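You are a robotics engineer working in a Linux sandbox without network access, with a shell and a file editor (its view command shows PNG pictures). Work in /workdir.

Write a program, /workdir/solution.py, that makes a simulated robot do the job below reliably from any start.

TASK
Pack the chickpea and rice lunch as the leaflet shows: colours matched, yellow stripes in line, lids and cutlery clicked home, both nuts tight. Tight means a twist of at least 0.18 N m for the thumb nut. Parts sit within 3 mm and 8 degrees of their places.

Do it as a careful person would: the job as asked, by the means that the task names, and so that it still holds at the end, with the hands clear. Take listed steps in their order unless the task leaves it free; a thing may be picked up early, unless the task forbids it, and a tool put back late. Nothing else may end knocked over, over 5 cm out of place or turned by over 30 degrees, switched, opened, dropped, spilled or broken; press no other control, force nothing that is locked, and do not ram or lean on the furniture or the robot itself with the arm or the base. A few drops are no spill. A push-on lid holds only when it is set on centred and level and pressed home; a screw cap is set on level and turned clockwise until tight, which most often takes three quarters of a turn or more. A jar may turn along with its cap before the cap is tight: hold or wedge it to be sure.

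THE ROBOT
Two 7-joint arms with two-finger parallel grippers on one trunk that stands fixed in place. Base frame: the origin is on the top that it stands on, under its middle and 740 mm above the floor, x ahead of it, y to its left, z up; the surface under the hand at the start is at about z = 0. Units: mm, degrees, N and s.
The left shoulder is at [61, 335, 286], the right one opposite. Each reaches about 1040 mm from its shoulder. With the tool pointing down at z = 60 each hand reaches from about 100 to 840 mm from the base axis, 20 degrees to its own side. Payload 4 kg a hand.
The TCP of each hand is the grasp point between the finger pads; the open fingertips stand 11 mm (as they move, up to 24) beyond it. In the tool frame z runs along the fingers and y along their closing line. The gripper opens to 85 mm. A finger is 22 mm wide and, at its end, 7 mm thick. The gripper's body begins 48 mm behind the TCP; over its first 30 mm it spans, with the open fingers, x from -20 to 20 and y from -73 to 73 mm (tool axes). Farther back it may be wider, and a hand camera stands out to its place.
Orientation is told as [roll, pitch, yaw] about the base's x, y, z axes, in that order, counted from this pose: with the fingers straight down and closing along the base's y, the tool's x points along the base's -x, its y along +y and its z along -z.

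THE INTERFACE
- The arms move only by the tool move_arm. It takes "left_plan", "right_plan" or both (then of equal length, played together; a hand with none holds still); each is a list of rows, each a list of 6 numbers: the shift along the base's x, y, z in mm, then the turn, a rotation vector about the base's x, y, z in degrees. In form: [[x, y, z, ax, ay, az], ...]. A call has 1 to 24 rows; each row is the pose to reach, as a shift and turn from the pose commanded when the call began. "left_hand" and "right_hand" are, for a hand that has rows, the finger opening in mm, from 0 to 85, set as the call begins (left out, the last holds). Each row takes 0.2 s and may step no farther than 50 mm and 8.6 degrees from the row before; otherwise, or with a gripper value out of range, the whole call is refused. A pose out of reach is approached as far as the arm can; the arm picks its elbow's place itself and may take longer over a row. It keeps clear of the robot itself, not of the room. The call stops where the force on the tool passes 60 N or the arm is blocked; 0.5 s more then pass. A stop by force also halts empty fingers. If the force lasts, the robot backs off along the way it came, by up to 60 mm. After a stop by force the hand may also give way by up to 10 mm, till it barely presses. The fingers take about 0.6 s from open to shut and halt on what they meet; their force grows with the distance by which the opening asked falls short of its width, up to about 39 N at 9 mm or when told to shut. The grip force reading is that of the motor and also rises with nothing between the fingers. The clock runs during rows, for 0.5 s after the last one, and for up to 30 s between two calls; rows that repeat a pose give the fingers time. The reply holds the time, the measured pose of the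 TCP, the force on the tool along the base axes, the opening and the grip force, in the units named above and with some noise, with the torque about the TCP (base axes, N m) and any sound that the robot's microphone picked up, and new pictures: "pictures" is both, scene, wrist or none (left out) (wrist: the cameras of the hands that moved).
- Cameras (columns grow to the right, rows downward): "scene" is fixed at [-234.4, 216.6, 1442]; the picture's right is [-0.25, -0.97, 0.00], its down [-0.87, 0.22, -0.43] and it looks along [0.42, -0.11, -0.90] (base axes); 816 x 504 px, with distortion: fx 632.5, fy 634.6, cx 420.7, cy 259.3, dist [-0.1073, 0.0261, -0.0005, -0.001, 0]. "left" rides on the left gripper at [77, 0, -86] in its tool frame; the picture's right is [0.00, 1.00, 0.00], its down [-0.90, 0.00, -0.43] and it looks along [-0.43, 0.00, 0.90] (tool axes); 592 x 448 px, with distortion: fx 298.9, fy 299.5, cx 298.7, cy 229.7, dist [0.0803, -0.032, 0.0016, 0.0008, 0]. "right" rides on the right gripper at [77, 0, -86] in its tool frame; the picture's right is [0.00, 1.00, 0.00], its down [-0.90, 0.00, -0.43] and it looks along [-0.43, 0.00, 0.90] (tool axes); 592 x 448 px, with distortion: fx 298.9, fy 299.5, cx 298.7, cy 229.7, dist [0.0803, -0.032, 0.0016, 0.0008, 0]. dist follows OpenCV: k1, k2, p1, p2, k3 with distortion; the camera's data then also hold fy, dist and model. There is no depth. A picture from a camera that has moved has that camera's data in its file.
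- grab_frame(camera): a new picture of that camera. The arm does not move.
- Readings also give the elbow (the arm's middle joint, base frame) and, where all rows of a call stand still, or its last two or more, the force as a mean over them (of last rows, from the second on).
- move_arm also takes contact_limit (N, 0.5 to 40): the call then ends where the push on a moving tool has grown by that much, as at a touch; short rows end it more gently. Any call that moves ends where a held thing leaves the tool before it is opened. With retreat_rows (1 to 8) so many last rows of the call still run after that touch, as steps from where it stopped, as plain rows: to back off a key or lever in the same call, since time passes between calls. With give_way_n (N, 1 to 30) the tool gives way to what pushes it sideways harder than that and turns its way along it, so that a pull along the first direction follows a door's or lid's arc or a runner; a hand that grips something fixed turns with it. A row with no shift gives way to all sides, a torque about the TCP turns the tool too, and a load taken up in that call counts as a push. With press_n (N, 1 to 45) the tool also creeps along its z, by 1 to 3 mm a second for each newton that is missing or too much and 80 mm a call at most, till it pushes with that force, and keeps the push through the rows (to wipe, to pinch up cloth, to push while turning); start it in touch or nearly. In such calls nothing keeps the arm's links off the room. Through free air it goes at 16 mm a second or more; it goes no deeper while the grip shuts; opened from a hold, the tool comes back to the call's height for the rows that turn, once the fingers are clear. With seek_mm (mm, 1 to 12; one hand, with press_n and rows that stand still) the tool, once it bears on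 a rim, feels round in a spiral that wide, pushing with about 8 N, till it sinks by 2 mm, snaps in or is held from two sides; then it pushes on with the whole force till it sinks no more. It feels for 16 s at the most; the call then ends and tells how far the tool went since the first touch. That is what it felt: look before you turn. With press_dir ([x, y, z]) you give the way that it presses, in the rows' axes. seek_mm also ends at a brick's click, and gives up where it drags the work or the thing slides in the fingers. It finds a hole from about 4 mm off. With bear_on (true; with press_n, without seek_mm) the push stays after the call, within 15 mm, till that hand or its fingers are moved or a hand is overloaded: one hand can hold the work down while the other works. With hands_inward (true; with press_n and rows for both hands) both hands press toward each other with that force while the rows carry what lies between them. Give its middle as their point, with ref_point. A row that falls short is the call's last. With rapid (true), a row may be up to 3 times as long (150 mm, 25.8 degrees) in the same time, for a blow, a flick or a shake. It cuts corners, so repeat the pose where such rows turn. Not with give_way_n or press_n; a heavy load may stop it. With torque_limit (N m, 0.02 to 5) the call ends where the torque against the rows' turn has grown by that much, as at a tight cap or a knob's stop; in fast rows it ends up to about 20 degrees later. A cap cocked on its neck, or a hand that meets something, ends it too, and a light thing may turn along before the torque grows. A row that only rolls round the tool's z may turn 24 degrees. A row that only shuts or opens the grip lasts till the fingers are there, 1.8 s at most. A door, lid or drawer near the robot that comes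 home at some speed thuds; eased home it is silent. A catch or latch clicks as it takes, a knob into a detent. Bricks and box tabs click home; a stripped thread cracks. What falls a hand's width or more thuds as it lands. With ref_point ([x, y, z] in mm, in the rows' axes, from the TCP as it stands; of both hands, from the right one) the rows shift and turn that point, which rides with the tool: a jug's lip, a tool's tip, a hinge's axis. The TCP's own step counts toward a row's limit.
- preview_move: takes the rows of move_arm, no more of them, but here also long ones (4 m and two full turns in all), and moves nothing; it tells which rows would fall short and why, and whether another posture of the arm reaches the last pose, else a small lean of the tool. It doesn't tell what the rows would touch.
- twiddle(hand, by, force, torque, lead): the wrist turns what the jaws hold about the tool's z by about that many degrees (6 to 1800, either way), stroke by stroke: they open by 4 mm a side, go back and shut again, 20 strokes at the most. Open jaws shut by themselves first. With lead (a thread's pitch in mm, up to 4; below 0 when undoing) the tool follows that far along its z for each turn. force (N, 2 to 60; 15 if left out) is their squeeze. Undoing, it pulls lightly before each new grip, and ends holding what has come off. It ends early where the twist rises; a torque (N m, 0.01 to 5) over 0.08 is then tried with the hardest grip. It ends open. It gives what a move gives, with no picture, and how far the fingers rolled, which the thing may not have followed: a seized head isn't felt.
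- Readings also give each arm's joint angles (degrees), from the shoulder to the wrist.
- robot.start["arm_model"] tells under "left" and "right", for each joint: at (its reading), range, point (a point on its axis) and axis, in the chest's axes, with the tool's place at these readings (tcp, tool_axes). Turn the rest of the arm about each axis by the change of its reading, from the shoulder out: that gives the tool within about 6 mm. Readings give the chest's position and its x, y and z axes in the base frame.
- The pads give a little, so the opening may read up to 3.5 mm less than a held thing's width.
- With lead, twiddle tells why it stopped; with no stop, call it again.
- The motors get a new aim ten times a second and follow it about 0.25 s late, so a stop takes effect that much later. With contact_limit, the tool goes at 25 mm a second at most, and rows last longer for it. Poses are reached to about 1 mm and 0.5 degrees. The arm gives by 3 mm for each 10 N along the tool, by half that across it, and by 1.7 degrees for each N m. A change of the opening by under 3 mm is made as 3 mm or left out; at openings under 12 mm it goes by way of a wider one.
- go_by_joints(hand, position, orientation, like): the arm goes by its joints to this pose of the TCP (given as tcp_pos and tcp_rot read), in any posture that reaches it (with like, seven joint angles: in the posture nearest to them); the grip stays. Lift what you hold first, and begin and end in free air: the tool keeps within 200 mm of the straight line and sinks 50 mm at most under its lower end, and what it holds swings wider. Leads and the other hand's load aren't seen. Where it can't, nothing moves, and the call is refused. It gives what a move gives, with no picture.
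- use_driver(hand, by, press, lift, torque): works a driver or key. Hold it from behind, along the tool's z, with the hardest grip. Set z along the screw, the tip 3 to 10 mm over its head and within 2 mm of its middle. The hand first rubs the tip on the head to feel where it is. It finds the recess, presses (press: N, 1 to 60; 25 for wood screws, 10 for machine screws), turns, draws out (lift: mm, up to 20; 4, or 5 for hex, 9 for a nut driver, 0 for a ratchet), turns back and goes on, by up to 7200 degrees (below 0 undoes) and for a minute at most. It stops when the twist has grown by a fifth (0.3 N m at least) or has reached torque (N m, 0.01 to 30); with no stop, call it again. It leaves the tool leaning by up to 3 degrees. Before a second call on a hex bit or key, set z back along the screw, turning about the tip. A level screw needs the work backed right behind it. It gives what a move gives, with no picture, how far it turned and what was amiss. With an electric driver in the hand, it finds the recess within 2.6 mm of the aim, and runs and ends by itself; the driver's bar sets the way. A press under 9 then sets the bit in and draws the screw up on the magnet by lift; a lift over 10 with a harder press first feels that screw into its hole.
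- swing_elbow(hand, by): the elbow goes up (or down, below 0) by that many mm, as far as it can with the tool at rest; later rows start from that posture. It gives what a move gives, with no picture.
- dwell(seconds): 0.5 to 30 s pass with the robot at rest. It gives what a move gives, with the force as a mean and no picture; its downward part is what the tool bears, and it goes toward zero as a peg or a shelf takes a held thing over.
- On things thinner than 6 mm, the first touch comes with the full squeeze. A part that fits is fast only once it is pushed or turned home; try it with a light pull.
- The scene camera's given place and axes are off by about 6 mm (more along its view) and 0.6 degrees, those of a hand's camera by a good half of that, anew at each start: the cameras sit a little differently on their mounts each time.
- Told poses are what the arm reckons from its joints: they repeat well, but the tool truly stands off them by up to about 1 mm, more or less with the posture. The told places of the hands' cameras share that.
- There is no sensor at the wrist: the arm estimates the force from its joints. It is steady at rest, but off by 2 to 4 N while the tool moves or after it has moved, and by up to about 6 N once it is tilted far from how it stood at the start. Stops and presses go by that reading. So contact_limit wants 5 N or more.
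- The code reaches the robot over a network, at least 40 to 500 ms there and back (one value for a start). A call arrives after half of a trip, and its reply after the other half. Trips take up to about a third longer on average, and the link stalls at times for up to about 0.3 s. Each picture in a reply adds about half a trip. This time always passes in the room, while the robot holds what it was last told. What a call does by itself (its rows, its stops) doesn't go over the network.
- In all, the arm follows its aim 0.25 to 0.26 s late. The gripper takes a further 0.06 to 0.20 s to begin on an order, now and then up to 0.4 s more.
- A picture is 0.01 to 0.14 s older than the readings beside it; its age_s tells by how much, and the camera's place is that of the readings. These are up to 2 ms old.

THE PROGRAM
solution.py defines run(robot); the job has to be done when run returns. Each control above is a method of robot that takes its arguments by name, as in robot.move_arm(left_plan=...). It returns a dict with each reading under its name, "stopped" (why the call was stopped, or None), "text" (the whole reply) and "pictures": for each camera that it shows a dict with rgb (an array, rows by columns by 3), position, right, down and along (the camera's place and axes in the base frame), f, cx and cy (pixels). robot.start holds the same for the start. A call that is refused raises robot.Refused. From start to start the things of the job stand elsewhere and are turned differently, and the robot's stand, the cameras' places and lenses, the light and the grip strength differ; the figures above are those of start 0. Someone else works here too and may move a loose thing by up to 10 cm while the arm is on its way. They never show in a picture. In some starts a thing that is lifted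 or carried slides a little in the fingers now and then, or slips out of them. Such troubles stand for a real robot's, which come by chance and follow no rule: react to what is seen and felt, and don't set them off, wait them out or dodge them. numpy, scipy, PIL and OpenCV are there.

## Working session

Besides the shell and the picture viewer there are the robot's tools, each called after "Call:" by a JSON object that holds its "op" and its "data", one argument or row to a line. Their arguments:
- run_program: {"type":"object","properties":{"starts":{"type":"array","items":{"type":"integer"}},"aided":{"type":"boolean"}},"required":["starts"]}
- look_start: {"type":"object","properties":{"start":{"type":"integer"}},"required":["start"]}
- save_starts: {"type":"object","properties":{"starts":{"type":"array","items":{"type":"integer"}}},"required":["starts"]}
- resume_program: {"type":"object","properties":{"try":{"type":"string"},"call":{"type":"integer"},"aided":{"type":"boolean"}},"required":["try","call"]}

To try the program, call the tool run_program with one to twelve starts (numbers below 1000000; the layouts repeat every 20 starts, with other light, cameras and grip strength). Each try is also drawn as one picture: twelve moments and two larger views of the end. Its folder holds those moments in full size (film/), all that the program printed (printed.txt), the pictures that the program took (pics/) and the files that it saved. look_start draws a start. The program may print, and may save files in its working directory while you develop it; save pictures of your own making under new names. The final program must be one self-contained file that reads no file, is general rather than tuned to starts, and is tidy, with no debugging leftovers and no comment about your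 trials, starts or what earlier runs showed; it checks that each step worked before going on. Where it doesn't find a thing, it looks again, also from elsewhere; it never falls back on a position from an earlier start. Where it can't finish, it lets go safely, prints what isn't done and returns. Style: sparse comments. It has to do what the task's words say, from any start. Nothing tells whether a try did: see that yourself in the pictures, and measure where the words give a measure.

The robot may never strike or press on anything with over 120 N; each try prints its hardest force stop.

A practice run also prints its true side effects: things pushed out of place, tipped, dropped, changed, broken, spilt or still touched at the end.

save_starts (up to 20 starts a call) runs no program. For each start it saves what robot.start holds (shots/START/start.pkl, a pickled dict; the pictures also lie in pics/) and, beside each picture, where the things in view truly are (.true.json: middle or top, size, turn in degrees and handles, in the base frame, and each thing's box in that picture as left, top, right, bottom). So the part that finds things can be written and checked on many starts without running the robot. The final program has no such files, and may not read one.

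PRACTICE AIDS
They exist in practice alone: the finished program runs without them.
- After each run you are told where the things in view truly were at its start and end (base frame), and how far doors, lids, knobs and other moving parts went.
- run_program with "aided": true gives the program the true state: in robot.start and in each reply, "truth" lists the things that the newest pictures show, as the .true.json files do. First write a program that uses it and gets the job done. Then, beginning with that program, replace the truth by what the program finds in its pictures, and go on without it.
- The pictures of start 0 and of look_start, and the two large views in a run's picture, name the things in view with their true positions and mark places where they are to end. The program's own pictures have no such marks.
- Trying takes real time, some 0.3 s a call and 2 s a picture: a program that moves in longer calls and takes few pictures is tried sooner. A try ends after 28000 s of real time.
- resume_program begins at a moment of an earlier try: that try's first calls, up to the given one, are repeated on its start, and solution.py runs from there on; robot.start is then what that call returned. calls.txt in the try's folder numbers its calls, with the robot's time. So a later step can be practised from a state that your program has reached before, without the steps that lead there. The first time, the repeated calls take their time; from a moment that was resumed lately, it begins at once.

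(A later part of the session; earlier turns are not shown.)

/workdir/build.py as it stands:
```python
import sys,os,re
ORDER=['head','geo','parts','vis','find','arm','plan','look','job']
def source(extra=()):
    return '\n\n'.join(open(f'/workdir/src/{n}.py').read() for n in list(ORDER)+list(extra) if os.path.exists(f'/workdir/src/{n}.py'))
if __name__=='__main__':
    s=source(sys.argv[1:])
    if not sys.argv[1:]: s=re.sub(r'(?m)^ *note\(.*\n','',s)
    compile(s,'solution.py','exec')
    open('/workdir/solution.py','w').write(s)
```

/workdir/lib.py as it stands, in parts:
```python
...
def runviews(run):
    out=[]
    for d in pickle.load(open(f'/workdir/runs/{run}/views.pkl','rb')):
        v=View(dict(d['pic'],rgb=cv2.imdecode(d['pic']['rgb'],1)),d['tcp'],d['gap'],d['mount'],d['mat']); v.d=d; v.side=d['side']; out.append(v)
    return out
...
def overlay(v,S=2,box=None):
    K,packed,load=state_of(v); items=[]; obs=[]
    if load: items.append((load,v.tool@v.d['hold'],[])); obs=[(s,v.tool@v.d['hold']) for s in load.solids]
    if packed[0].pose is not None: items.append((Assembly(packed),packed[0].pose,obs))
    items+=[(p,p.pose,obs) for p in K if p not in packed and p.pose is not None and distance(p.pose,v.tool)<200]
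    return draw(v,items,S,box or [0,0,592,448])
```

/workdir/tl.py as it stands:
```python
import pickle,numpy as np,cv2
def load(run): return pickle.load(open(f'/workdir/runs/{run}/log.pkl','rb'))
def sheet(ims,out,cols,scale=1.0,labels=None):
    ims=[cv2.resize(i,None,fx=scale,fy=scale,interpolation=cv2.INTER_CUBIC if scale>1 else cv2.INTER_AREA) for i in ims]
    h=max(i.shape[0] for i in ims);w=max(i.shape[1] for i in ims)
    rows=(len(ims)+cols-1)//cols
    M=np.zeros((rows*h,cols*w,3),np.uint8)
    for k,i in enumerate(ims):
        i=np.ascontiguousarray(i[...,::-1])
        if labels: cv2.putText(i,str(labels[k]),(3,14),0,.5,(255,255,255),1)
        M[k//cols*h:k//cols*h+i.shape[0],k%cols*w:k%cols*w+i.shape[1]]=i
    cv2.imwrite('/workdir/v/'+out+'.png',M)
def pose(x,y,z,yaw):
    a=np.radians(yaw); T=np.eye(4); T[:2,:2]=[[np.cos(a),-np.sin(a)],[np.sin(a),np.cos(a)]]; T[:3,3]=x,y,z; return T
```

Call:
{"op": "run_program", "data": {
  "starts": [4,0,9]
}}

```text
start 4: the program ran to its end; ended at 596 s after 187 calls; force stops 11, the hardest at 82 N; side effects: none; picture: runs/016_start4/film.png
truly, at the start (base frame, mm): deep lunch tier middle [464.0, 151.0, 70.0], turned -89.0 degrees; rice tub middle [300.0, 574.0, 29.0], turned 36.0 degrees; chickpea tub middle [351.0, 459.0, 29.0], turned 86.0 degrees; shallow lunch tier middle [497.0, 420.0, 28.0], turned -101.0 degrees; cilantro pot middle [344.0, -186.0, 21.0], turned 10.0 degrees; lemon pot middle [389.0, -39.0, 21.0], turned -71.0 degrees; yogurt pot middle [335.0, -103.0, 21.0], turned 116.0 degrees; chili pot middle [192.0, -18.0, 21.0], turned -4.0 degrees; lunch box cover middle [466.0, -212.0, 24.0], turned -97.0 degrees; rice tub lid middle [187.0, 306.0, 12.0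], turned -35.0 degrees; chickpea tub lid middle [327.0, 327.0, 12.0], turned -129.0 degrees; green pot cap middle [182.0, -171.0, 11.0], turned -45.0 degrees; yellow pot cap middle [276.0, -302.0, 10.0], turned 75.0 degrees; blue pot cap middle [254.0, -86.0, 12.0], turned -89.0 degrees; orange pot cap middle [180.0, 54.0, 11.0], turned 70.0 degrees; lunch spoon middle [213.0, 155.0, 12.0], turned -31.0 degrees
truly, at the end (base frame, mm): deep lunch tier middle [638.0, 246.0, 70.0], turned 139.0 degrees; rice tub middle [300.0, 574.0, 29.0], turned 36.0 degrees; chickpea tub middle [351.0, 459.0, 29.0], turned 86.0 degrees; shallow lunch tier middle [638.0, 245.0, 90.0], turned 139.0 degrees; cilantro pot middle [344.0, -186.0, 21.0], turned 10.0 degrees; lemon pot middle [389.0, -39.0, 21.0], turned -71.0 degrees; yogurt pot middle [335.0, -103.0, 21.0], turned 116.0 degrees; chili pot middle [192.0, -18.0, 21.0], turned -4.0 degrees; lunch box cover middle [635.0, 245.0, 140.0], turned 137.0 degrees; rice tub lid middle [187.0, 306.0, 12.0], turned -35.0 degrees; chickpea tub lid middle [327.0, 327.0, 12.0], turned -129.0 degrees; green pot cap middle [182.0, -171.0, 11.0], turned -45.0 degrees; yellow pot cap middle [276.0, -302.0, 10.0], turned 75.0 degrees; blue pot cap middle [254.0, -86.0, 12.0], turned -89.0 degrees; orange pot cap middle [180.0, 54.0, 11.0], turned 70.0 degrees; lunch spoon middle [213.0, 155.0, 12.0], turned -31.0 degrees
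om after the stop); the commanded pose is now the measured one); trying again
the left arm did not get through (stopped in row 6 (left hand): the force on the tool passed its limit at 71 N (the readings are from after the stop); the commanded pose is now the measured one); trying again
the left arm did not get through (stopped in row 5 (left hand): the force on the tool passed its limit at 71 N (the readings are from after the stop); the commanded pose is now the measured one); trying again
the left arm did not get through (stopped in row 4 (left hand): the force on the tool passed its limit at 82 N (the readings are from after the stop); the commanded pose is now the measured one); trying again
the left arm did not get through (stopped in row 5 (left hand): the force on the tool passed its limit at 72 N (the readings are from after the stop); the commanded pose is now the measured one); trying again
the left arm did not get through (stopped in row 11 (left hand): the force on the tool passed its limit at 78 N (the readings are from after the stop); the commanded pose is now the measured one); trying again
the left arm did not get through (stopped in row 3 (left hand): the force on the tool passed its limit at 81 N (the readings are from after the stop); the commanded pose is now the measured one); trying again
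the left arm did not get through (stopped in row 8 (left hand): the force on the tool passed its limit at 76 N (the readings are from after the stop); the commanded pose is now the measured one); trying again
the left arm did not get through (stopped in row 7 (left hand): the force on the tool passed its limit at 71 N (the readings are from after the stop); the commanded pose is now the measured one); trying again
the left arm did not get through (stopped in row 5 (left hand): the force on the tool passed its limit at 66 N (the readings are from after the stop); the commanded pose is now the measured one); trying again
the nut slipped out of the fingers; trying again
Giving up: the nut could not be packed.
Not done: the white lid is not packed; the red lid is not packed; the white tub is not packed; the red tub is not packed; the orange cap is not packed; the blue cap is not packed; the yellow cap is not packed; the green cap is not packed; the orange pot is not packed; the blue pot is not packed; the yellow pot is not packed; the green pot is not packed; the spoon is not packed; the fork is not packed; the nut is not packed; the nut is not packed.

start 0: the program ran to its end; ended at 878 s after 279 calls; force stops 0; side effects: none; picture: runs/016_start0/film.png
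truly, at the start (base frame, mm): deep lunch tier middle [473.0, 60.0, 70.0], turned -90.0 degrees; rice tub middle [333.0, 495.0, 29.0], turned -30.0 degrees; chickpea tub middle [536.0, 249.0, 29.0], turned 96.0 degrees; shallow lunch tier middle [535.0, 394.0, 28.0], turned -166.0 degrees; cilantro pot middle [380.0, -239.0, 21.0], turned 98.0 degrees; lemon pot middle [321.0, -27.0, 21.0], turned 116.0 degrees; yogurt pot middle [369.0, -338.0, 21.0], turned -103.0 degrees; chili pot middle [375.0, 99.0, 21.0], turned 12.0 degrees; lunch box cover middle [475.0, -240.0, 24.0], turned -90.0 degrees; rice tub lid middle [202.0, 119.0, 12.0], turned 46.0 degrees; chickpea tub lid middle [218.0, 320.0, 12.0], turned -121.0 degrees; green pot cap middle [276.0, -160.0, 12.0], turned 37.0 degrees; yellow pot cap middle [178.0, -234.0, 10.0], turned 119.0 degrees; blue pot cap middle [281.0, -397.0, 9.0], turned 151.0 degrees; orange pot cap middle [183.0, -133.0, 10.0], turned -23.0 degrees; lunch spoon middle [210.0, -7.0, 12.0], turned 165.0 degrees
truly, at the end (base frame, mm): deep lunch tier middle [448.0, 69.0, 70.0], turned -107.0 degrees; rice tub middle [333.0, 495.0, 29.0], turned -30.0 degrees; chickpea tub middle [536.0, 249.0, 29.0], turned 96.0 degrees; shallow lunch tier middle [447.0, 69.0, 90.0], turned -107.0 degrees; cilantro pot middle [380.0, -239.0, 21.0], turned 98.0 degrees; lemon pot middle [321.0, -27.0, 21.0], turned 116.0 degrees; yogurt pot middle [369.0, -338.0, 21.0], turned -103.0 degrees; chili pot middle [375.0, 99.0, 21.0], turned 12.0 degrees; lunch box cover middle [452.0, 71.0, 143.0], turned -104.0 degrees; rice tub lid middle [202.0, 119.0, 12.0], turned 46.0 degrees; chickpea tub lid middle [218.0, 320.0, 12.0], turned -121.0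 degrees; green pot cap middle [276.0, -160.0, 12.0], turned 37.0 degrees; yellow pot cap middle [178.0, -234.0, 10.0], turned 119.0 degrees; blue pot cap middle [281.0, -397.0, 9.0], turned 151.0 degrees; orange pot cap middle [183.0, -133.0, 10.0], turned -23.0 degrees; lunch spoon middle [210.0, -7.0, 12.0], turned 165.0 degrees
the fingers met something at the nut; trying again
the fingers met something at the nut; trying again
the fingers met something at the nut; trying again
the fingers met something at the nut; trying again
the fingers met something at the nut; trying again
the nut is not seen in its place; trying again
Giving up: the nut could not be packed.
Not done: the white lid is not packed; the red lid is not packed; the white tub is not packed; the red tub is not packed; the orange cap is not packed; the blue cap is not packed; the yellow cap is not packed; the green cap is not packed; the orange pot is not packed; the blue pot is not packed; the yellow pot is not packed; the green pot is not packed; the spoon is not packed; the fork is not packed; the nut is not packed.

start 9: the program ran to its end; ended at 827 s after 240 calls; force stops 0; side effects: none; picture: runs/016_start9/film.png
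truly, at the start (base frame, mm): deep lunch tier middle [473.0, 160.0, 70.0], turned -90.0 degrees; rice tub middle [328.0, 626.0, 27.0], turned 136.0 degrees; chickpea tub middle [182.0, 305.0, 28.0], turned 51.0 degrees; shallow lunch tier middle [520.0, 456.0, 28.0], turned 167.0 degrees; cilantro pot middle [323.0, -178.0, 21.0], turned -177.0 degrees; lemon pot middle [377.0, 0.0, 21.0], turned 160.0 degrees; yogurt pot middle [343.0, -253.0, 21.0], turned -26.0 degrees; chili pot middle [178.0, -158.0, 19.0], turned 138.0 degrees; lunch box cover middle [475.0, -140.0, 24.0], turned -90.0 degrees; rice tub lid middle [305.0, 285.0, 12.0], turned -92.0 degrees; chickpea tub lid middle [252.0, 482.0, 12.0], turned -102.0 degrees; yellow pot cap middle [240.0, -254.0, 12.0], turned 104.0 degrees; orange pot cap middle [330.0, -66.0, 12.0], turned -169.0 degrees; lunch spoon middle [253.0, 108.0, 12.0], turned 78.0 degrees; lunch fork middle [315.0, 141.0, 12.0], turned -90.0 degrees; thumb nut middle [566.0, 312.0, 14.0], turned 158.0 degrees
truly, at the end (base frame, mm): deep lunch tier middle [471.0, 157.0, 70.0], turned -92.0 degrees; chickpea tub middle [182.0, 305.0, 28.0], turned 51.0 degrees; shallow lunch tier middle [471.0, 157.0, 90.0], turned -91.0 degrees; cilantro pot middle [323.0, -178.0, 21.0], turned -177.0 degrees; lemon pot middle [377.0, 0.0, 21.0], turned 160.0 degrees; yogurt pot middle [343.0, -253.0, 21.0], turned -26.0 degrees; chili pot middle [178.0, -158.0, 19.0], turned 138.0 degrees; lunch box cover middle [471.0, 154.0, 142.0], turned -91.0 degrees; rice tub lid middle [305.0, 285.0, 12.0], turned -92.0 degrees; chickpea tub lid middle [252.0, 482.0, 12.0], turned -102.0 degrees; green pot cap middle [183.0, 66.0, 10.0], turned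 -103.0 degrees; yellow pot cap middle [240.0, -254.0, 12.0], turned 104.0 degrees; blue pot cap middle [179.0, -15.0, 10.0], turned 27.0 degrees; orange pot cap middle [330.0, -66.0, 12.0], turned -169.0 degrees; lunch spoon middle [253.0, 108.0, 12.0], turned 78.0 degrees; lunch fork middle [315.0, 141.0, 12.0], turned -90.0 degrees
the box is not where it was; trying again
the box is nowhere to be seen; trying again
the box is nowhere to be seen; trying again
the box is nowhere to be seen; trying again
the box is nowhere to be seen; trying again
the box is nowhere to be seen; trying again
the box is nowhere to be seen; trying again
the box is nowhere to be seen; trying again
the box is nowhere to be seen; trying again
the box is nowhere to be seen; trying again
the box is nowhere to be seen; trying again
the box is nowhere to be seen; trying again
Giving up: the nut could not be packed.
Not done: the white lid is not packed; the red lid is not packed; the white tub is not packed; the red tub is not packed; the orange cap is not packed; the blue cap is not packed; the yellow cap is not packed; the green cap is not packed; the orange pot is not packed; the blue pot is not packed; the yellow pot is not packed; the green pot is not packed; the spoon is not packed; the fork is not packed; the nut is not packed.
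```

```bash
cd /workdir; for s in 4 0 9; do echo "#### $s"; grep -vE "^  view|^box|^measure|the force on the tool changed.*\[\]|^hold|^held|^before|^grip" runs/016_start$s/log.txt | cut -c1-250; done
```

```text
#### 4
mount right (2.60 3.93 0.00 -0.00 -0.00 0.03 1.76 1.36 3.89 0.03 0.30 0.09) 0.75 [466.4 -212.5 6.0 y-97.1 t0.0]
mount left (3.71 -4.75 0.00 0.01 0.00 -0.11 2.49 -1.52 5.69 0.70 0.23 0.03) 0.77 [463.8 150.6 6.0 y-89.1 t0.0]
===== shallow 0.00 left [0.0 56.8 44.3 y-0.0 t0.0] True
guide steel rods [0.2 -0.3 0.0 y0.0 t0.0] 0.64
  hop 0 0 [0.6 0.0 5.1 y0.2 t0.0] [-1.8, 1.0, -1.4]
  down [0.6 0.5 0.1 y0.1 t0.1] [-1.8, 0.8, -0.1]
RESULT shallow [-0.0 -0.0 0.0 y-0.0 t0.0] 0.87
===== cover 0.45 right [0.0 0.0 44.5 y-0.0 t0.0] True
guide steel rods [-0.6 -0.1 0.0 y0.1 t0.0] 0.36
  hop 0 0 [0.1 0.4 5.7 y-0.1 t0.3] [1.3, 2.6, -1.8]
  down [-0.4 0.2 0.2 y-0.0 t0.1] [0.3, 2.0, 0.1]
RESULT cover [-0.0 -0.0 0.0 y0.0 t0.0] 0.73
===== nut 0.52 left [0.0 0.0 27.1 y165.0 t0.0] True
guide steel rods [0.1 0.2 0.0 y-0.1 t0.0] 0.67
  hop 0 0 [0.1 -0.1 8.9 y0.2 t0.0] [-0.8, 1.1, 0.2]
  down [-0.0 -0.2 5.3 y0.2 t0.1] [-0.2, 1.9, 0.9]
    start [-0.0 -0.2 5.3 y0.2 t0.1] [-0.27, 0.06, 0.07] 26.90 110.50 ['t: 282.5', "stopped in row 6 (left hand): the force on the tool changed by as much as was asked; the commanded pose now lies on the row's line, as far along as the tool got"]
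    twiddled [-0.9 -0.2 4.0 y0.2 t0.7] [-0.03, -0.11, 0.09] 40.60 95.10 ['t: 314.9', 'fingers rolled: 360.0', 'strokes: 4']
    twiddled [-1.1 0.4 3.1 y0.1 t1.2] [-0.25, -0.19, -0.23] 40.60 93.50 ['t: 347.1', 'fingers rolled: 360.0', 'strokes: 4']
    twiddled [-2.7 -0.6 3.0 y-0.1 t1.5] [0.09, -0.02, -0.14] 40.30 92.40 ['t: 380.6', 'fingers rolled: 360.0', 'strokes: 4']
    twiddled [-3.3 -0.4 1.5 y-0.4 t1.4] [-0.26, 0.04, -0.12] 40.30 91.70 ['t: 414.0', 'fingers rolled: 360.0', 'strokes: 4']
    twiddled [-3.4 -0.1 0.3 y-0.1 t2.2] [-0.15, 0.0, -0.08] 40.00 91.20 ['t: 446.3', 'fingers rolled: 360.0', 'strokes: 4']
    twiddled [-4.6 -0.1 0.1 y-0.2 t3.1] [-0.45, -0.09, -0.2] 39.00 90.60 ['t: 478.8', 'fingers rolled: 360.0', 'strokes: 4']
  call 136 twiddle the twist at the wrist rose to the torque asked for []
    twiddled [-10.5 1.9 -0.2 y-40.3 t2.7] [-0.22, -0.01, -0.1] 38.10 124.30 ['t: 519.7', 'fingers rolled: 232.0', 'strokes: 6', 'stopped: the twist at the wrist rose to the torque asked for']
j7 110.50 112.40
RESULT nut [-0.3 -0.8 0.0 y-0.0 t0.0] 0.08
RESULT nut [-0.5 -0.4 -0.0 y-0.0 t0.0] 0.14
TROUBLE the nut is not seen in its place
located nut [451.9 41.8 119.0 y0.2 t2.2]
===== nut 0.55 left [0.0 0.0 27.0 y180.0 t0.0] True
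SLID nut
put down nut [550.3 322.5 29.7 y-150.0 t9.5]
  call 163 move_arm stopped in row 10 (left hand): the force on the tool passed its limit at 60 N (the readings are from after the stop); the commanded pose is now the measured one []
TROUBLE the left arm did not get through (stopped in row 10 (left hand): the force on the tool passed its limit at 60 N (the readings are from after the stop); the commanded pose is now the measured one)
put down nut [552.2 320.5 29.7 y-120.0 t9.5]
  call 165 move_arm stopped in row 5 (left hand): the force on the tool passed its limit at 60 N (the readings are from after the stop); the commanded pose is now the measured one []
TROUBLE the left arm did not get through (stopped in row 5 (left hand): the force on the tool passed its limit at 60 N (the readings are from after the stop); the commanded pose is now the measured one)
put down nut [554.8 319.7 29.7 y-90.0 t9.5]
  call 167 move_arm stopped in row 6 (left hand): the force on the tool passed its limit at 71 N (the readings are from after the stop); the commanded pose is now the measured one []
TROUBLE the left arm did not get through (stopped in row 6 (left hand): the force on the tool passed its limit at 71 N (the readings are from after the stop); the commanded pose is now the measured one)
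put down nut [554.8 319.7 29.7 y-90.0 t9.5]
  call 169 move_arm stopped in row 5 (left hand): the force on the tool passed its limit at 71 N (the readings are from after the stop); the commanded pose is now the measured one []
TROUBLE the left arm did not get through (stopped in row 5 (left hand): the force on the tool passed its limit at 71 N (the readings are from after the stop); the commanded pose is now the measured one)
put down nut [552.2 320.5 29.7 y-120.0 t9.5]
  call 171 move_arm stopped in row 4 (left hand): the force on the tool passed its limit at 82 N (the readings are from after the stop); the commanded pose is now the measured one []
TROUBLE the left arm did not get through (stopped in row 4 (left hand): the force on the tool passed its limit at 82 N (the readings are from after the stop); the commanded pose is now the measured one)
put down nut [550.3 322.5 29.7 y-150.0 t9.5]
  call 173 move_arm stopped in row 5 (left hand): the force on the tool passed its limit at 72 N (the readings are from after the stop); the commanded pose is now the measured one []
TROUBLE the left arm did not get through (stopped in row 5 (left hand): the force on the tool passed its limit at 72 N (the readings are from after the stop); the commanded pose is now the measured one)
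put down nut [549.7 325.2 29.7 y-180.0 t9.5]
  call 175 move_arm stopped in row 11 (left hand): the force on the tool passed its limit at 78 N (the readings are from after the stop); the commanded pose is now the measured one []
TROUBLE the left arm did not get through (stopped in row 11 (left hand): the force on the tool passed its limit at 78 N (the readings are from after the stop); the commanded pose is now the measured one)
put down nut [549.7 325.2 29.7 y-180.0 t9.5]
  call 177 move_arm stopped in row 3 (left hand): the force on the tool passed its limit at 81 N (the readings are from after the stop); the commanded pose is now the measured one []
TROUBLE the left arm did not get through (stopped in row 3 (left hand): the force on the tool passed its limit at 81 N (the readings are from after the stop); the commanded pose is now the measured one)
put down nut [550.5 327.8 29.7 y150.0 t9.5]
  call 179 move_arm stopped in row 8 (left hand): the force on the tool passed its limit at 76 N (the readings are from after the stop); the commanded pose is now the measured one []
TROUBLE the left arm did not get through (stopped in row 8 (left hand): the force on the tool passed its limit at 76 N (the readings are from after the stop); the commanded pose is now the measured one)
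put down nut [552.5 329.7 29.7 y120.0 t9.5]
  call 181 move_arm stopped in row 7 (left hand): the force on the tool passed its limit at 71 N (the readings are from after the stop); the commanded pose is now the measured one []
TROUBLE the left arm did not get through (stopped in row 7 (left hand): the force on the tool passed its limit at 71 N (the readings are from after the stop); the commanded pose is now the measured one)
put down nut [555.2 330.3 29.7 y90.0 t9.5]
  call 183 move_arm stopped in row 5 (left hand): the force on the tool passed its limit at 66 N (the readings are from after the stop); the commanded pose is now the measured one []
TROUBLE the left arm did not get through (stopped in row 5 (left hand): the force on the tool passed its limit at 66 N (the readings are from after the stop); the commanded pose is now the measured one)
put down nut [555.2 330.3 29.7 y90.0 t9.5]
TROUBLE the nut slipped out of the fingers
  call 187 move_arm stopped in row 3 (left hand): the held thing left the tool; the commanded pose is now the measured one []
cpu 34.92
#### 0
mount right (4.36 -2.18 0.00 -0.00 0.00 0.03 -1.24 2.93 1.87 -0.07 -0.05 0.02) 0.74 [475.3 -239.9 6.0 y-90.0 t0.0]
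mount left (4.67 -2.30 -0.00 0.02 0.01 -0.30 1.98 4.36 -2.54 0.14 -0.13 -0.05) 0.76 [472.8 59.5 6.0 y-90.0 t0.0]
===== shallow 0.00 left [0.0 56.8 44.3 y-0.0 t0.0] True
guide steel rods [0.0 -0.2 -0.0 y-0.0 t0.0] 0.70
  hop 0 0 [-0.1 -0.4 4.6 y0.1 t0.1] [-0.1, -0.4, -0.7]
  down [0.4 0.3 0.1 y0.0 t0.2] [-0.1, -0.6, 1.0]
RESULT shallow [-0.0 -0.0 0.0 y-0.0 t0.0] 0.86
===== cover 0.20 right [0.0 0.0 44.5 y-0.0 t0.0] True
guide steel rods [-0.1 -0.0 -0.0 y0.0 t0.0] 0.30
  hop 0 0 [0.5 -0.2 4.5 y0.1 t0.1] [-0.1, 1.3, -0.7]
  down [0.0 0.3 0.3 y-0.0 t0.1] [-1.3, -0.2, 0.6]
RESULT cover [0.0 0.0 0.0 y-0.0 t0.0] 0.70
===== nut 0.93 right [0.0 0.0 29.1 y150.0 t0.0] True
SLID nut
guide steel rods [-0.2 -0.1 -0.0 y-0.2 t0.0] 0.78
  hop 0 0 [-0.1 0.1 10.7 y0.1 t0.2] [-1.2, -1.1, 3.0]
  down [-0.2 -0.3 10.3 y0.1 t0.3] [-0.8, -0.9, 0.1]
    start [-0.2 -0.3 10.3 y0.1 t0.3] [-0.06, 0.01, 0.08] 26.90 50.00 ['t: 307.6', "stopped in row 4 (right hand): the force on the tool changed by as much as was asked; the commanded pose now lies on the row's line, as far along as the tool got"]
  call 125 twiddle the grip shut on nothing []
    twiddled [-3.2 -0.1 13.9 y-79.9 t3.6] [-0.11, -0.03, 0.13] 0.00 -20.10 ['t: 331.3', 'fingers rolled: 260.0', 'strokes: 2', 'stopped: the grip shut on nothing']
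j7 50.00 -83.10
RESULT nut [-1.2 1.4 0.0 y-0.0 t0.0] 0.82
===== nut 9.15 right [1.1 -4.0 28.5 y105.0 t10.0] False
TROUBLE the fingers met something at the nut
located nut [497.8 -84.5 6.6 y0.0 t1.2]
===== nut 9.15 right [-0.0 -4.2 28.5 y90.0 t10.0] False
TROUBLE the fingers met something at the nut
located nut [498.0 -84.9 5.8 y0.1 t2.6]
===== nut 9.15 right [2.1 -3.6 28.5 y120.0 t10.0] False
TROUBLE the fingers met something at the nut
located nut [497.6 -84.9 6.2 y-0.6 t1.3]
===== nut 9.35 left [2.1 -3.6 28.5 y120.0 t10.0] False
TROUBLE the fingers met something at the nut
located nut [497.1 -85.2 3.4 y-1.1 t1.1]
===== nut 9.60 left [-0.0 -4.2 29.9 y90.0 t10.0] False
TROUBLE the fingers met something at the nut
located nut [497.2 -85.2 3.9 y-1.2 t1.6]
===== nut 9.53 left [2.1 -3.6 29.6 y120.0 t10.0] False
put down nut [410.6 -124.7 34.3 y179.9 t10.0]
===== nut 0.28 left [0.0 0.0 27.0 y-0.0 t0.0] True
guide steel rods [0.0 -0.2 -0.0 y0.2 t0.0] 0.75
  hop 0 0 [0.4 -0.6 16.8 y-0.1 t0.2] [0.0, -1.0, 0.9]
  hop 1.20 0.00 [0.5 -1.4 16.7 y-0.1 t0.2] [0.1, -1.1, 0.3]
  hop 0.60 1.04 [1.3 -0.3 16.6 y-0.1 t0.2] [0.2, -1.3, 0.5]
  hop -0.60 1.04 [0.8 0.8 16.5 y-0.1 t0.2] [0.4, -1.2, 1.0]
  hop -1.20 0.00 [-1.7 0.7 9.4 y-0.2 t0.4] [0.4, -3.8, 2.8]
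  down [-1.0 1.0 8.3 y-0.1 t0.1] [0.6, -2.3, 2.4]
    start [-1.0 1.0 8.3 y-0.1 t0.1] [0.0, -0.13, 0.05] 25.20 86.80 ['t: 592.9', "stopped in row 4 (left hand): the force on the tool changed by as much as was asked; the commanded pose now lies on the row's line, as far along as the tool got"]
    twiddled [4.4 2.5 6.7 y-120.1 t0.6] [-0.21, -0.22, -0.14] 38.00 175.50 ['t: 654.5', 'fingers rolled: 840.0', 'strokes: 6']
    twiddled [5.3 1.7 4.8 y-109.9 t0.8] [-0.22, 0.29, -0.09] 38.00 169.40 ['t: 726.2', 'fingers rolled: 890.0', 'strokes: 6']
  call 246 twiddle the twist at the wrist rose to the torque asked for []
    twiddled [6.7 -3.6 2.7 y100.9 t0.9] [-0.16, -0.08, -0.1] 38.00 -13.10 ['t: 805.2', 'fingers rolled: 725.0', 'strokes: 8', 'stopped: the twist at the wrist rose to the torque asked for']
j7 86.80 74.00
RESULT nut [0.5 -0.4 0.0 y-0.0 t0.0] 0.19
RESULT nut [0.6 -0.7 0.0 y-0.0 t0.0] 0.22
TROUBLE the nut is not seen in its place
gone orange pot [376.3 95.9 0.4 y-1.6 t7.8] 0.19
gone yellow pot [315.4 -31.9 -2.8 y-5.1 t3.4] 0.29
located nut [412.4 -37.9 138.4 y0.5 t8.8]
===== nut 0.28 left [0.0 0.0 27.0 y30.0 t0.0] True
put down nut [330.0 49.7 32.6 y120.0 t0.0]
cpu 50.93
#### 9
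mount right (1.56 2.17 -0.00 -0.00 -0.00 0.16 1.55 4.24 -2.43 0.26 0.16 -0.07) 0.73 [475.1 -140.0 6.0 y-89.7 t0.0]
mount left (-4.57 5.66 0.00 0.01 0.00 -0.14 -4.23 1.98 0.75 -0.27 -0.20 -0.01) 0.78 [473.2 159.7 6.0 y-90.0 t0.0]
===== shallow 0.00 left [0.0 56.8 44.3 y-0.0 t0.0] True
guide steel rods [0.1 -0.0 -0.0 y0.0 t0.0] 0.60
  hop 0 0 [-0.5 0.0 4.9 y0.1 t0.2] [-1.2, 0.5, 0.9]
  down [-0.1 0.4 0.4 y0.1 t0.1] [-0.5, 0.7, 1.8]
RESULT shallow [-0.0 0.0 0.0 y0.0 t0.0] 0.83
===== cover 0.00 left [0.0 0.0 44.5 y180.0 t0.0] True
guide steel rods [0.4 -0.1 0.0 y-0.2 t0.0] 0.33
  hop 0 0 [0.1 -0.3 5.0 y0.1 t0.1] [-0.5, 0.7, 0.6]
  down [0.2 0.1 0.1 y0.1 t0.1] [-1.1, 0.5, 0.3]
RESULT cover [-0.0 0.0 0.0 y0.0 t0.0] 0.72
===== nut 0.28 left [0.0 0.0 27.0 y105.0 t0.0] True
guide steel rods [0.3 -0.2 0.0 y-0.2 t0.0] 0.64
  hop 0 0 [0.7 0.6 9.5 y0.3 t0.7] [2.4, 2.5, 1.5]
  down [0.3 0.2 6.5 y0.2 t0.5] [2.2, 2.5, 2.3]
    start [0.3 0.2 6.5 y0.2 t0.5] [-0.27, 0.0, 0.06] 26.70 -48.90 ['t: 279.1', "stopped in row 6 (left hand): the force on the tool changed by as much as was asked; the commanded pose now lies on the row's line, as far along as the tool got"]
    twiddled [-1.6 -0.3 5.2 y179.8 t0.8] [-0.13, -0.17, 0.11] 40.50 105.00 ['t: 301.9', 'fingers rolled: 360.0', 'strokes: 3']
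    twiddled [-1.3 -0.5 4.4 y-179.9 t1.1] [-0.33, 0.01, 0.05] 40.50 105.20 ['t: 334.0', 'fingers rolled: 360.0', 'strokes: 3']
    twiddled [-2.5 -1.5 4.6 y179.7 t1.6] [-0.27, -0.15, 0.04] 39.30 105.70 ['t: 366.2', 'fingers rolled: 360.0', 'strokes: 3']
    twiddled [-2.1 -1.6 3.7 y179.9 t2.2] [-0.14, 0.12, 0.09] 38.40 105.70 ['t: 398.2', 'fingers rolled: 360.0', 'strokes: 3']
    twiddled [-2.5 -2.1 2.5 y-179.8 t2.8] [-0.26, -0.09, -0.07] 38.40 105.30 ['t: 430.5', 'fingers rolled: 360.0', 'strokes: 3']
    twiddled [-3.2 -2.7 2.0 y-179.8 t3.3] [-0.09, 0.13, 0.07] 38.40 105.40 ['t: 462.5', 'fingers rolled: 360.0', 'strokes: 3']
  call 125 twiddle the twist at the wrist rose to the torque asked for []
    twiddled [-3.6 -3.1 1.7 y172.9 t3.2] [-0.23, 0.03, 0.06] 38.10 111.50 ['t: 503.4', 'fingers rolled: 205.0', 'strokes: 4', 'stopped: the twist at the wrist rose to the torque asked for']
j7 -48.90 -26.30
RESULT nut [0.6 -0.3 -0.0 y-0.0 t0.0] 0.67
===== nut 9.17 left [-4.0 -1.1 28.5 y15.0 t10.0] False
put down nut [482.6 -47.3 34.7 y-135.0 t10.2]
===== nut 0.28 left [0.0 0.0 27.0 y180.0 t0.0] True
TROUBLE the box is not where it was
put down nut [530.0 349.9 33.0 y-59.9 t0.1]
find box [470.9 156.4 6.0 y-91.6 t0.0] 0.34
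TROUBLE the box is nowhere to be seen
find box [471.0 156.5 6.0 y-91.5 t0.0] 0.34
TROUBLE the box is nowhere to be seen
find box [470.9 156.4 6.0 y-91.5 t0.0] 0.34
TROUBLE the box is nowhere to be seen
find box [470.8 156.4 6.0 y-91.6 t0.0] 0.34
TROUBLE the box is nowhere to be seen
find box [470.8 156.5 6.0 y-91.5 t0.0] 0.33
TROUBLE the box is nowhere to be seen
find box [470.7 156.5 6.0 y-91.5 t0.0] 0.33
TROUBLE the box is nowhere to be seen
find box [470.9 156.5 6.0 y-91.6 t0.0] 0.34
TROUBLE the box is nowhere to be seen
find box [470.7 156.2 6.0 y-91.5 t0.0] 0.33
TROUBLE the box is nowhere to be seen
find box [470.8 156.4 6.0 y-91.6 t0.0] 0.33
TROUBLE the box is nowhere to be seen
find box [470.9 156.4 6.0 y-91.7 t0.0] 0.33
TROUBLE the box is nowhere to be seen
find box [470.8 156.5 6.0 y-91.6 t0.0] 0.34
TROUBLE the box is nowhere to be seen
cpu 46.91
```

```bash
cd /workdir; sed -n '/===== nut 0.93/,/===== nut 9.15/p' runs/016_start0/log.txt | grep -E "view|held|hold|before|measure|grip" | cut -c1-150; sed -n '/===== nut 0.28/,/===== nut 9/p' runs/016_start9/log.txt | grep -E "view" | cut -c1-60 | tail -3;  grep -m1 -B6 "fingers met" runs/016_start0/log.txt | cut -c1-200
```

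```text
  view 33 call 109 right [137.5 226.4 135.1 y150.8 t7.2] (0.15 -0.08 0.14) [98, 42, 23, 81, -10, 57, -105]
  view 34 call 111 right [187.1 230.5 89.3 y150.3 t7.6] (0.08 -0.07 -0.20) [93, 46, 22, 81, -12, 51, -101]
measure nut [181.8 237.0 0.9 y-0.3 t8.9] 0.79 [179.8 236.1 0.0 y-3.9 t0.0] 0.70
  view 35 call 115 right [177.9 234.6 29.6 y-90.8 t8.9] (0.07 -0.21 -0.19) [78, 50, -7, 84, 19, 42, -6]
before [0.4 -0.4 0.0 y0.0 t0.0] 0.58
grip nut 26.90 38.90 [1.3, 0.6, -0.6]
  view 36 call 116 right [177.9 234.6 29.7 y-90.8 t8.9] (0.07 -0.21 -0.09) [78, 50, -7, 84, 19, 42, -6]
held (-0.74 -0.08 -0.00 -0.00 -0.00 -0.02) 0.53 (-0.47 -0.03 0.45 0.00 -3.51 -0.00) 0.61
  view 37 call 119 right [474.1 -46.0 195.0 y-89.9 t0.4] (-0.08 -0.14 -0.09) [26, 33, -14, 84, 9, 64, 48]
hold (-0.27 -0.01 -0.00 -0.00 -0.00 -0.00) 0.52 (-1.36 0.07 1.82 0.00 -2.79 0.02) 0.63
  view 38 call 121 right [474.1 -45.4 173.3 y-90.2 t2.9] (0.08 -0.20 0.12) [23, 33, -15, 88, 7, 58, 50]
hold (-0.20 -0.02 -0.00 -0.00 -0.00 -0.00) 0.60 (0.22 0.01 -0.00 -0.00 0.07 0.02) 0.65
  call 125 twiddle the grip shut on nothing []
    twiddled [-3.2 -0.1 13.9 y-79.9 t3.6] [-0.11, -0.03, 0.13] 0.00 -20.10 ['t: 331.3', 'fingers rolled: 260.0', 'strokes: 2', 'stopped: the grip shut
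  view 39 call 126 right [472.5 -47.2 164.6 y-170.2 t2.8] (-0.50 -0.20 -0.30) [34, 32, 3, 90, -5, 56, -20]
  view 40 call 130 right [473.4 -46.1 220.1 y119.5 t0.3] (-0.03 -0.11 0.05) [47, 30, 20, 83, -11, 68, -85]
  view 69 call 231 left [469.4 157.2 329.7 y-133.6 t0.1] (0.
  view 70 call 234 left [469.2 157.2 329.5 y86.3 t0.2] (-0.0
  view 71 call 237 left [469.5 157.6 329.7 y-133.6 t0.2] (0.
RESULT nut [-1.2 1.4 0.0 y-0.0 t0.0] 0.82
===== nut 9.15 right [1.1 -4.0 28.5 y105.0 t10.0] False
  view 41 call 132 right [487.8 -46.0 176.7 y104.3 t9.1] (0.13 -0.37 -0.03) [40, 33, 20, 88, -23, 60, -88]
  view 42 call 134 right [500.2 -98.4 117.4 y104.5 t9.6] (-0.10 0.03 -0.11) [33, 36, 18, 95, -26, 52, -78]
measure nut [497.3 -84.7 5.6 y0.5 t1.2] 0.83 [497.1 -84.9 6.0 y2.0 t0.0] 0.82
  call 138 move_arm stopped in row 5 (right hand): the force on the tool changed by as much as was asked; the commanded pose now lies on the row's line, as far along as the tool got []
TROUBLE the fingers met something at the nut
```

```bash
cd /workdir; python3 - <<'E'
from lib import *
A=runviews('016_start0'); B=runviews('016_start9')
ims=[overlay(A[i],3,[196,200,396,360]) for i in (36,37,38)]+[cv2.resize(v.rgb.astype(np.uint8),(600,454),interpolation=cv2.INTER_CUBIC) for v in (A[39],A[42],B[46])]
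sheet(ims,'a',3,labels=[36,37,38,39,42,'9:46'])
E
awk '/^138 /{p=1} /^139 /{p=0} p' runs/016_start0/replies.txt | grep -vE "^left_|chest" | cut -c1-200
```

```text
138 move_arm {'contact_limit': 8, 'pictures': 'wrist'} => t: 357.0
right_tcp_pos: [498.4, -88.7, 49.7]
right_tcp_rot: [-0.2, -10.2, 107.0]
right_force: [-0.3, 1.1, -0.5]
right_moment: [-0.27, -0.07, 0.16]
right_finger_gap: 41.2
right_grip_force: 0.0
right_joint angles: [31.2, 43.3, 13.7, 97.0, -29.1, 43.4, -72.4]
right_elbow: [311.2, -184.9, 591.0]
right joints allow a turn about the tool's z of: [130.0, -320.0]
stopped in row 5 (right hand): the force on the tool changed by as much as was asked; the commanded pose now lies on the row's line, as far along as the tool got
```

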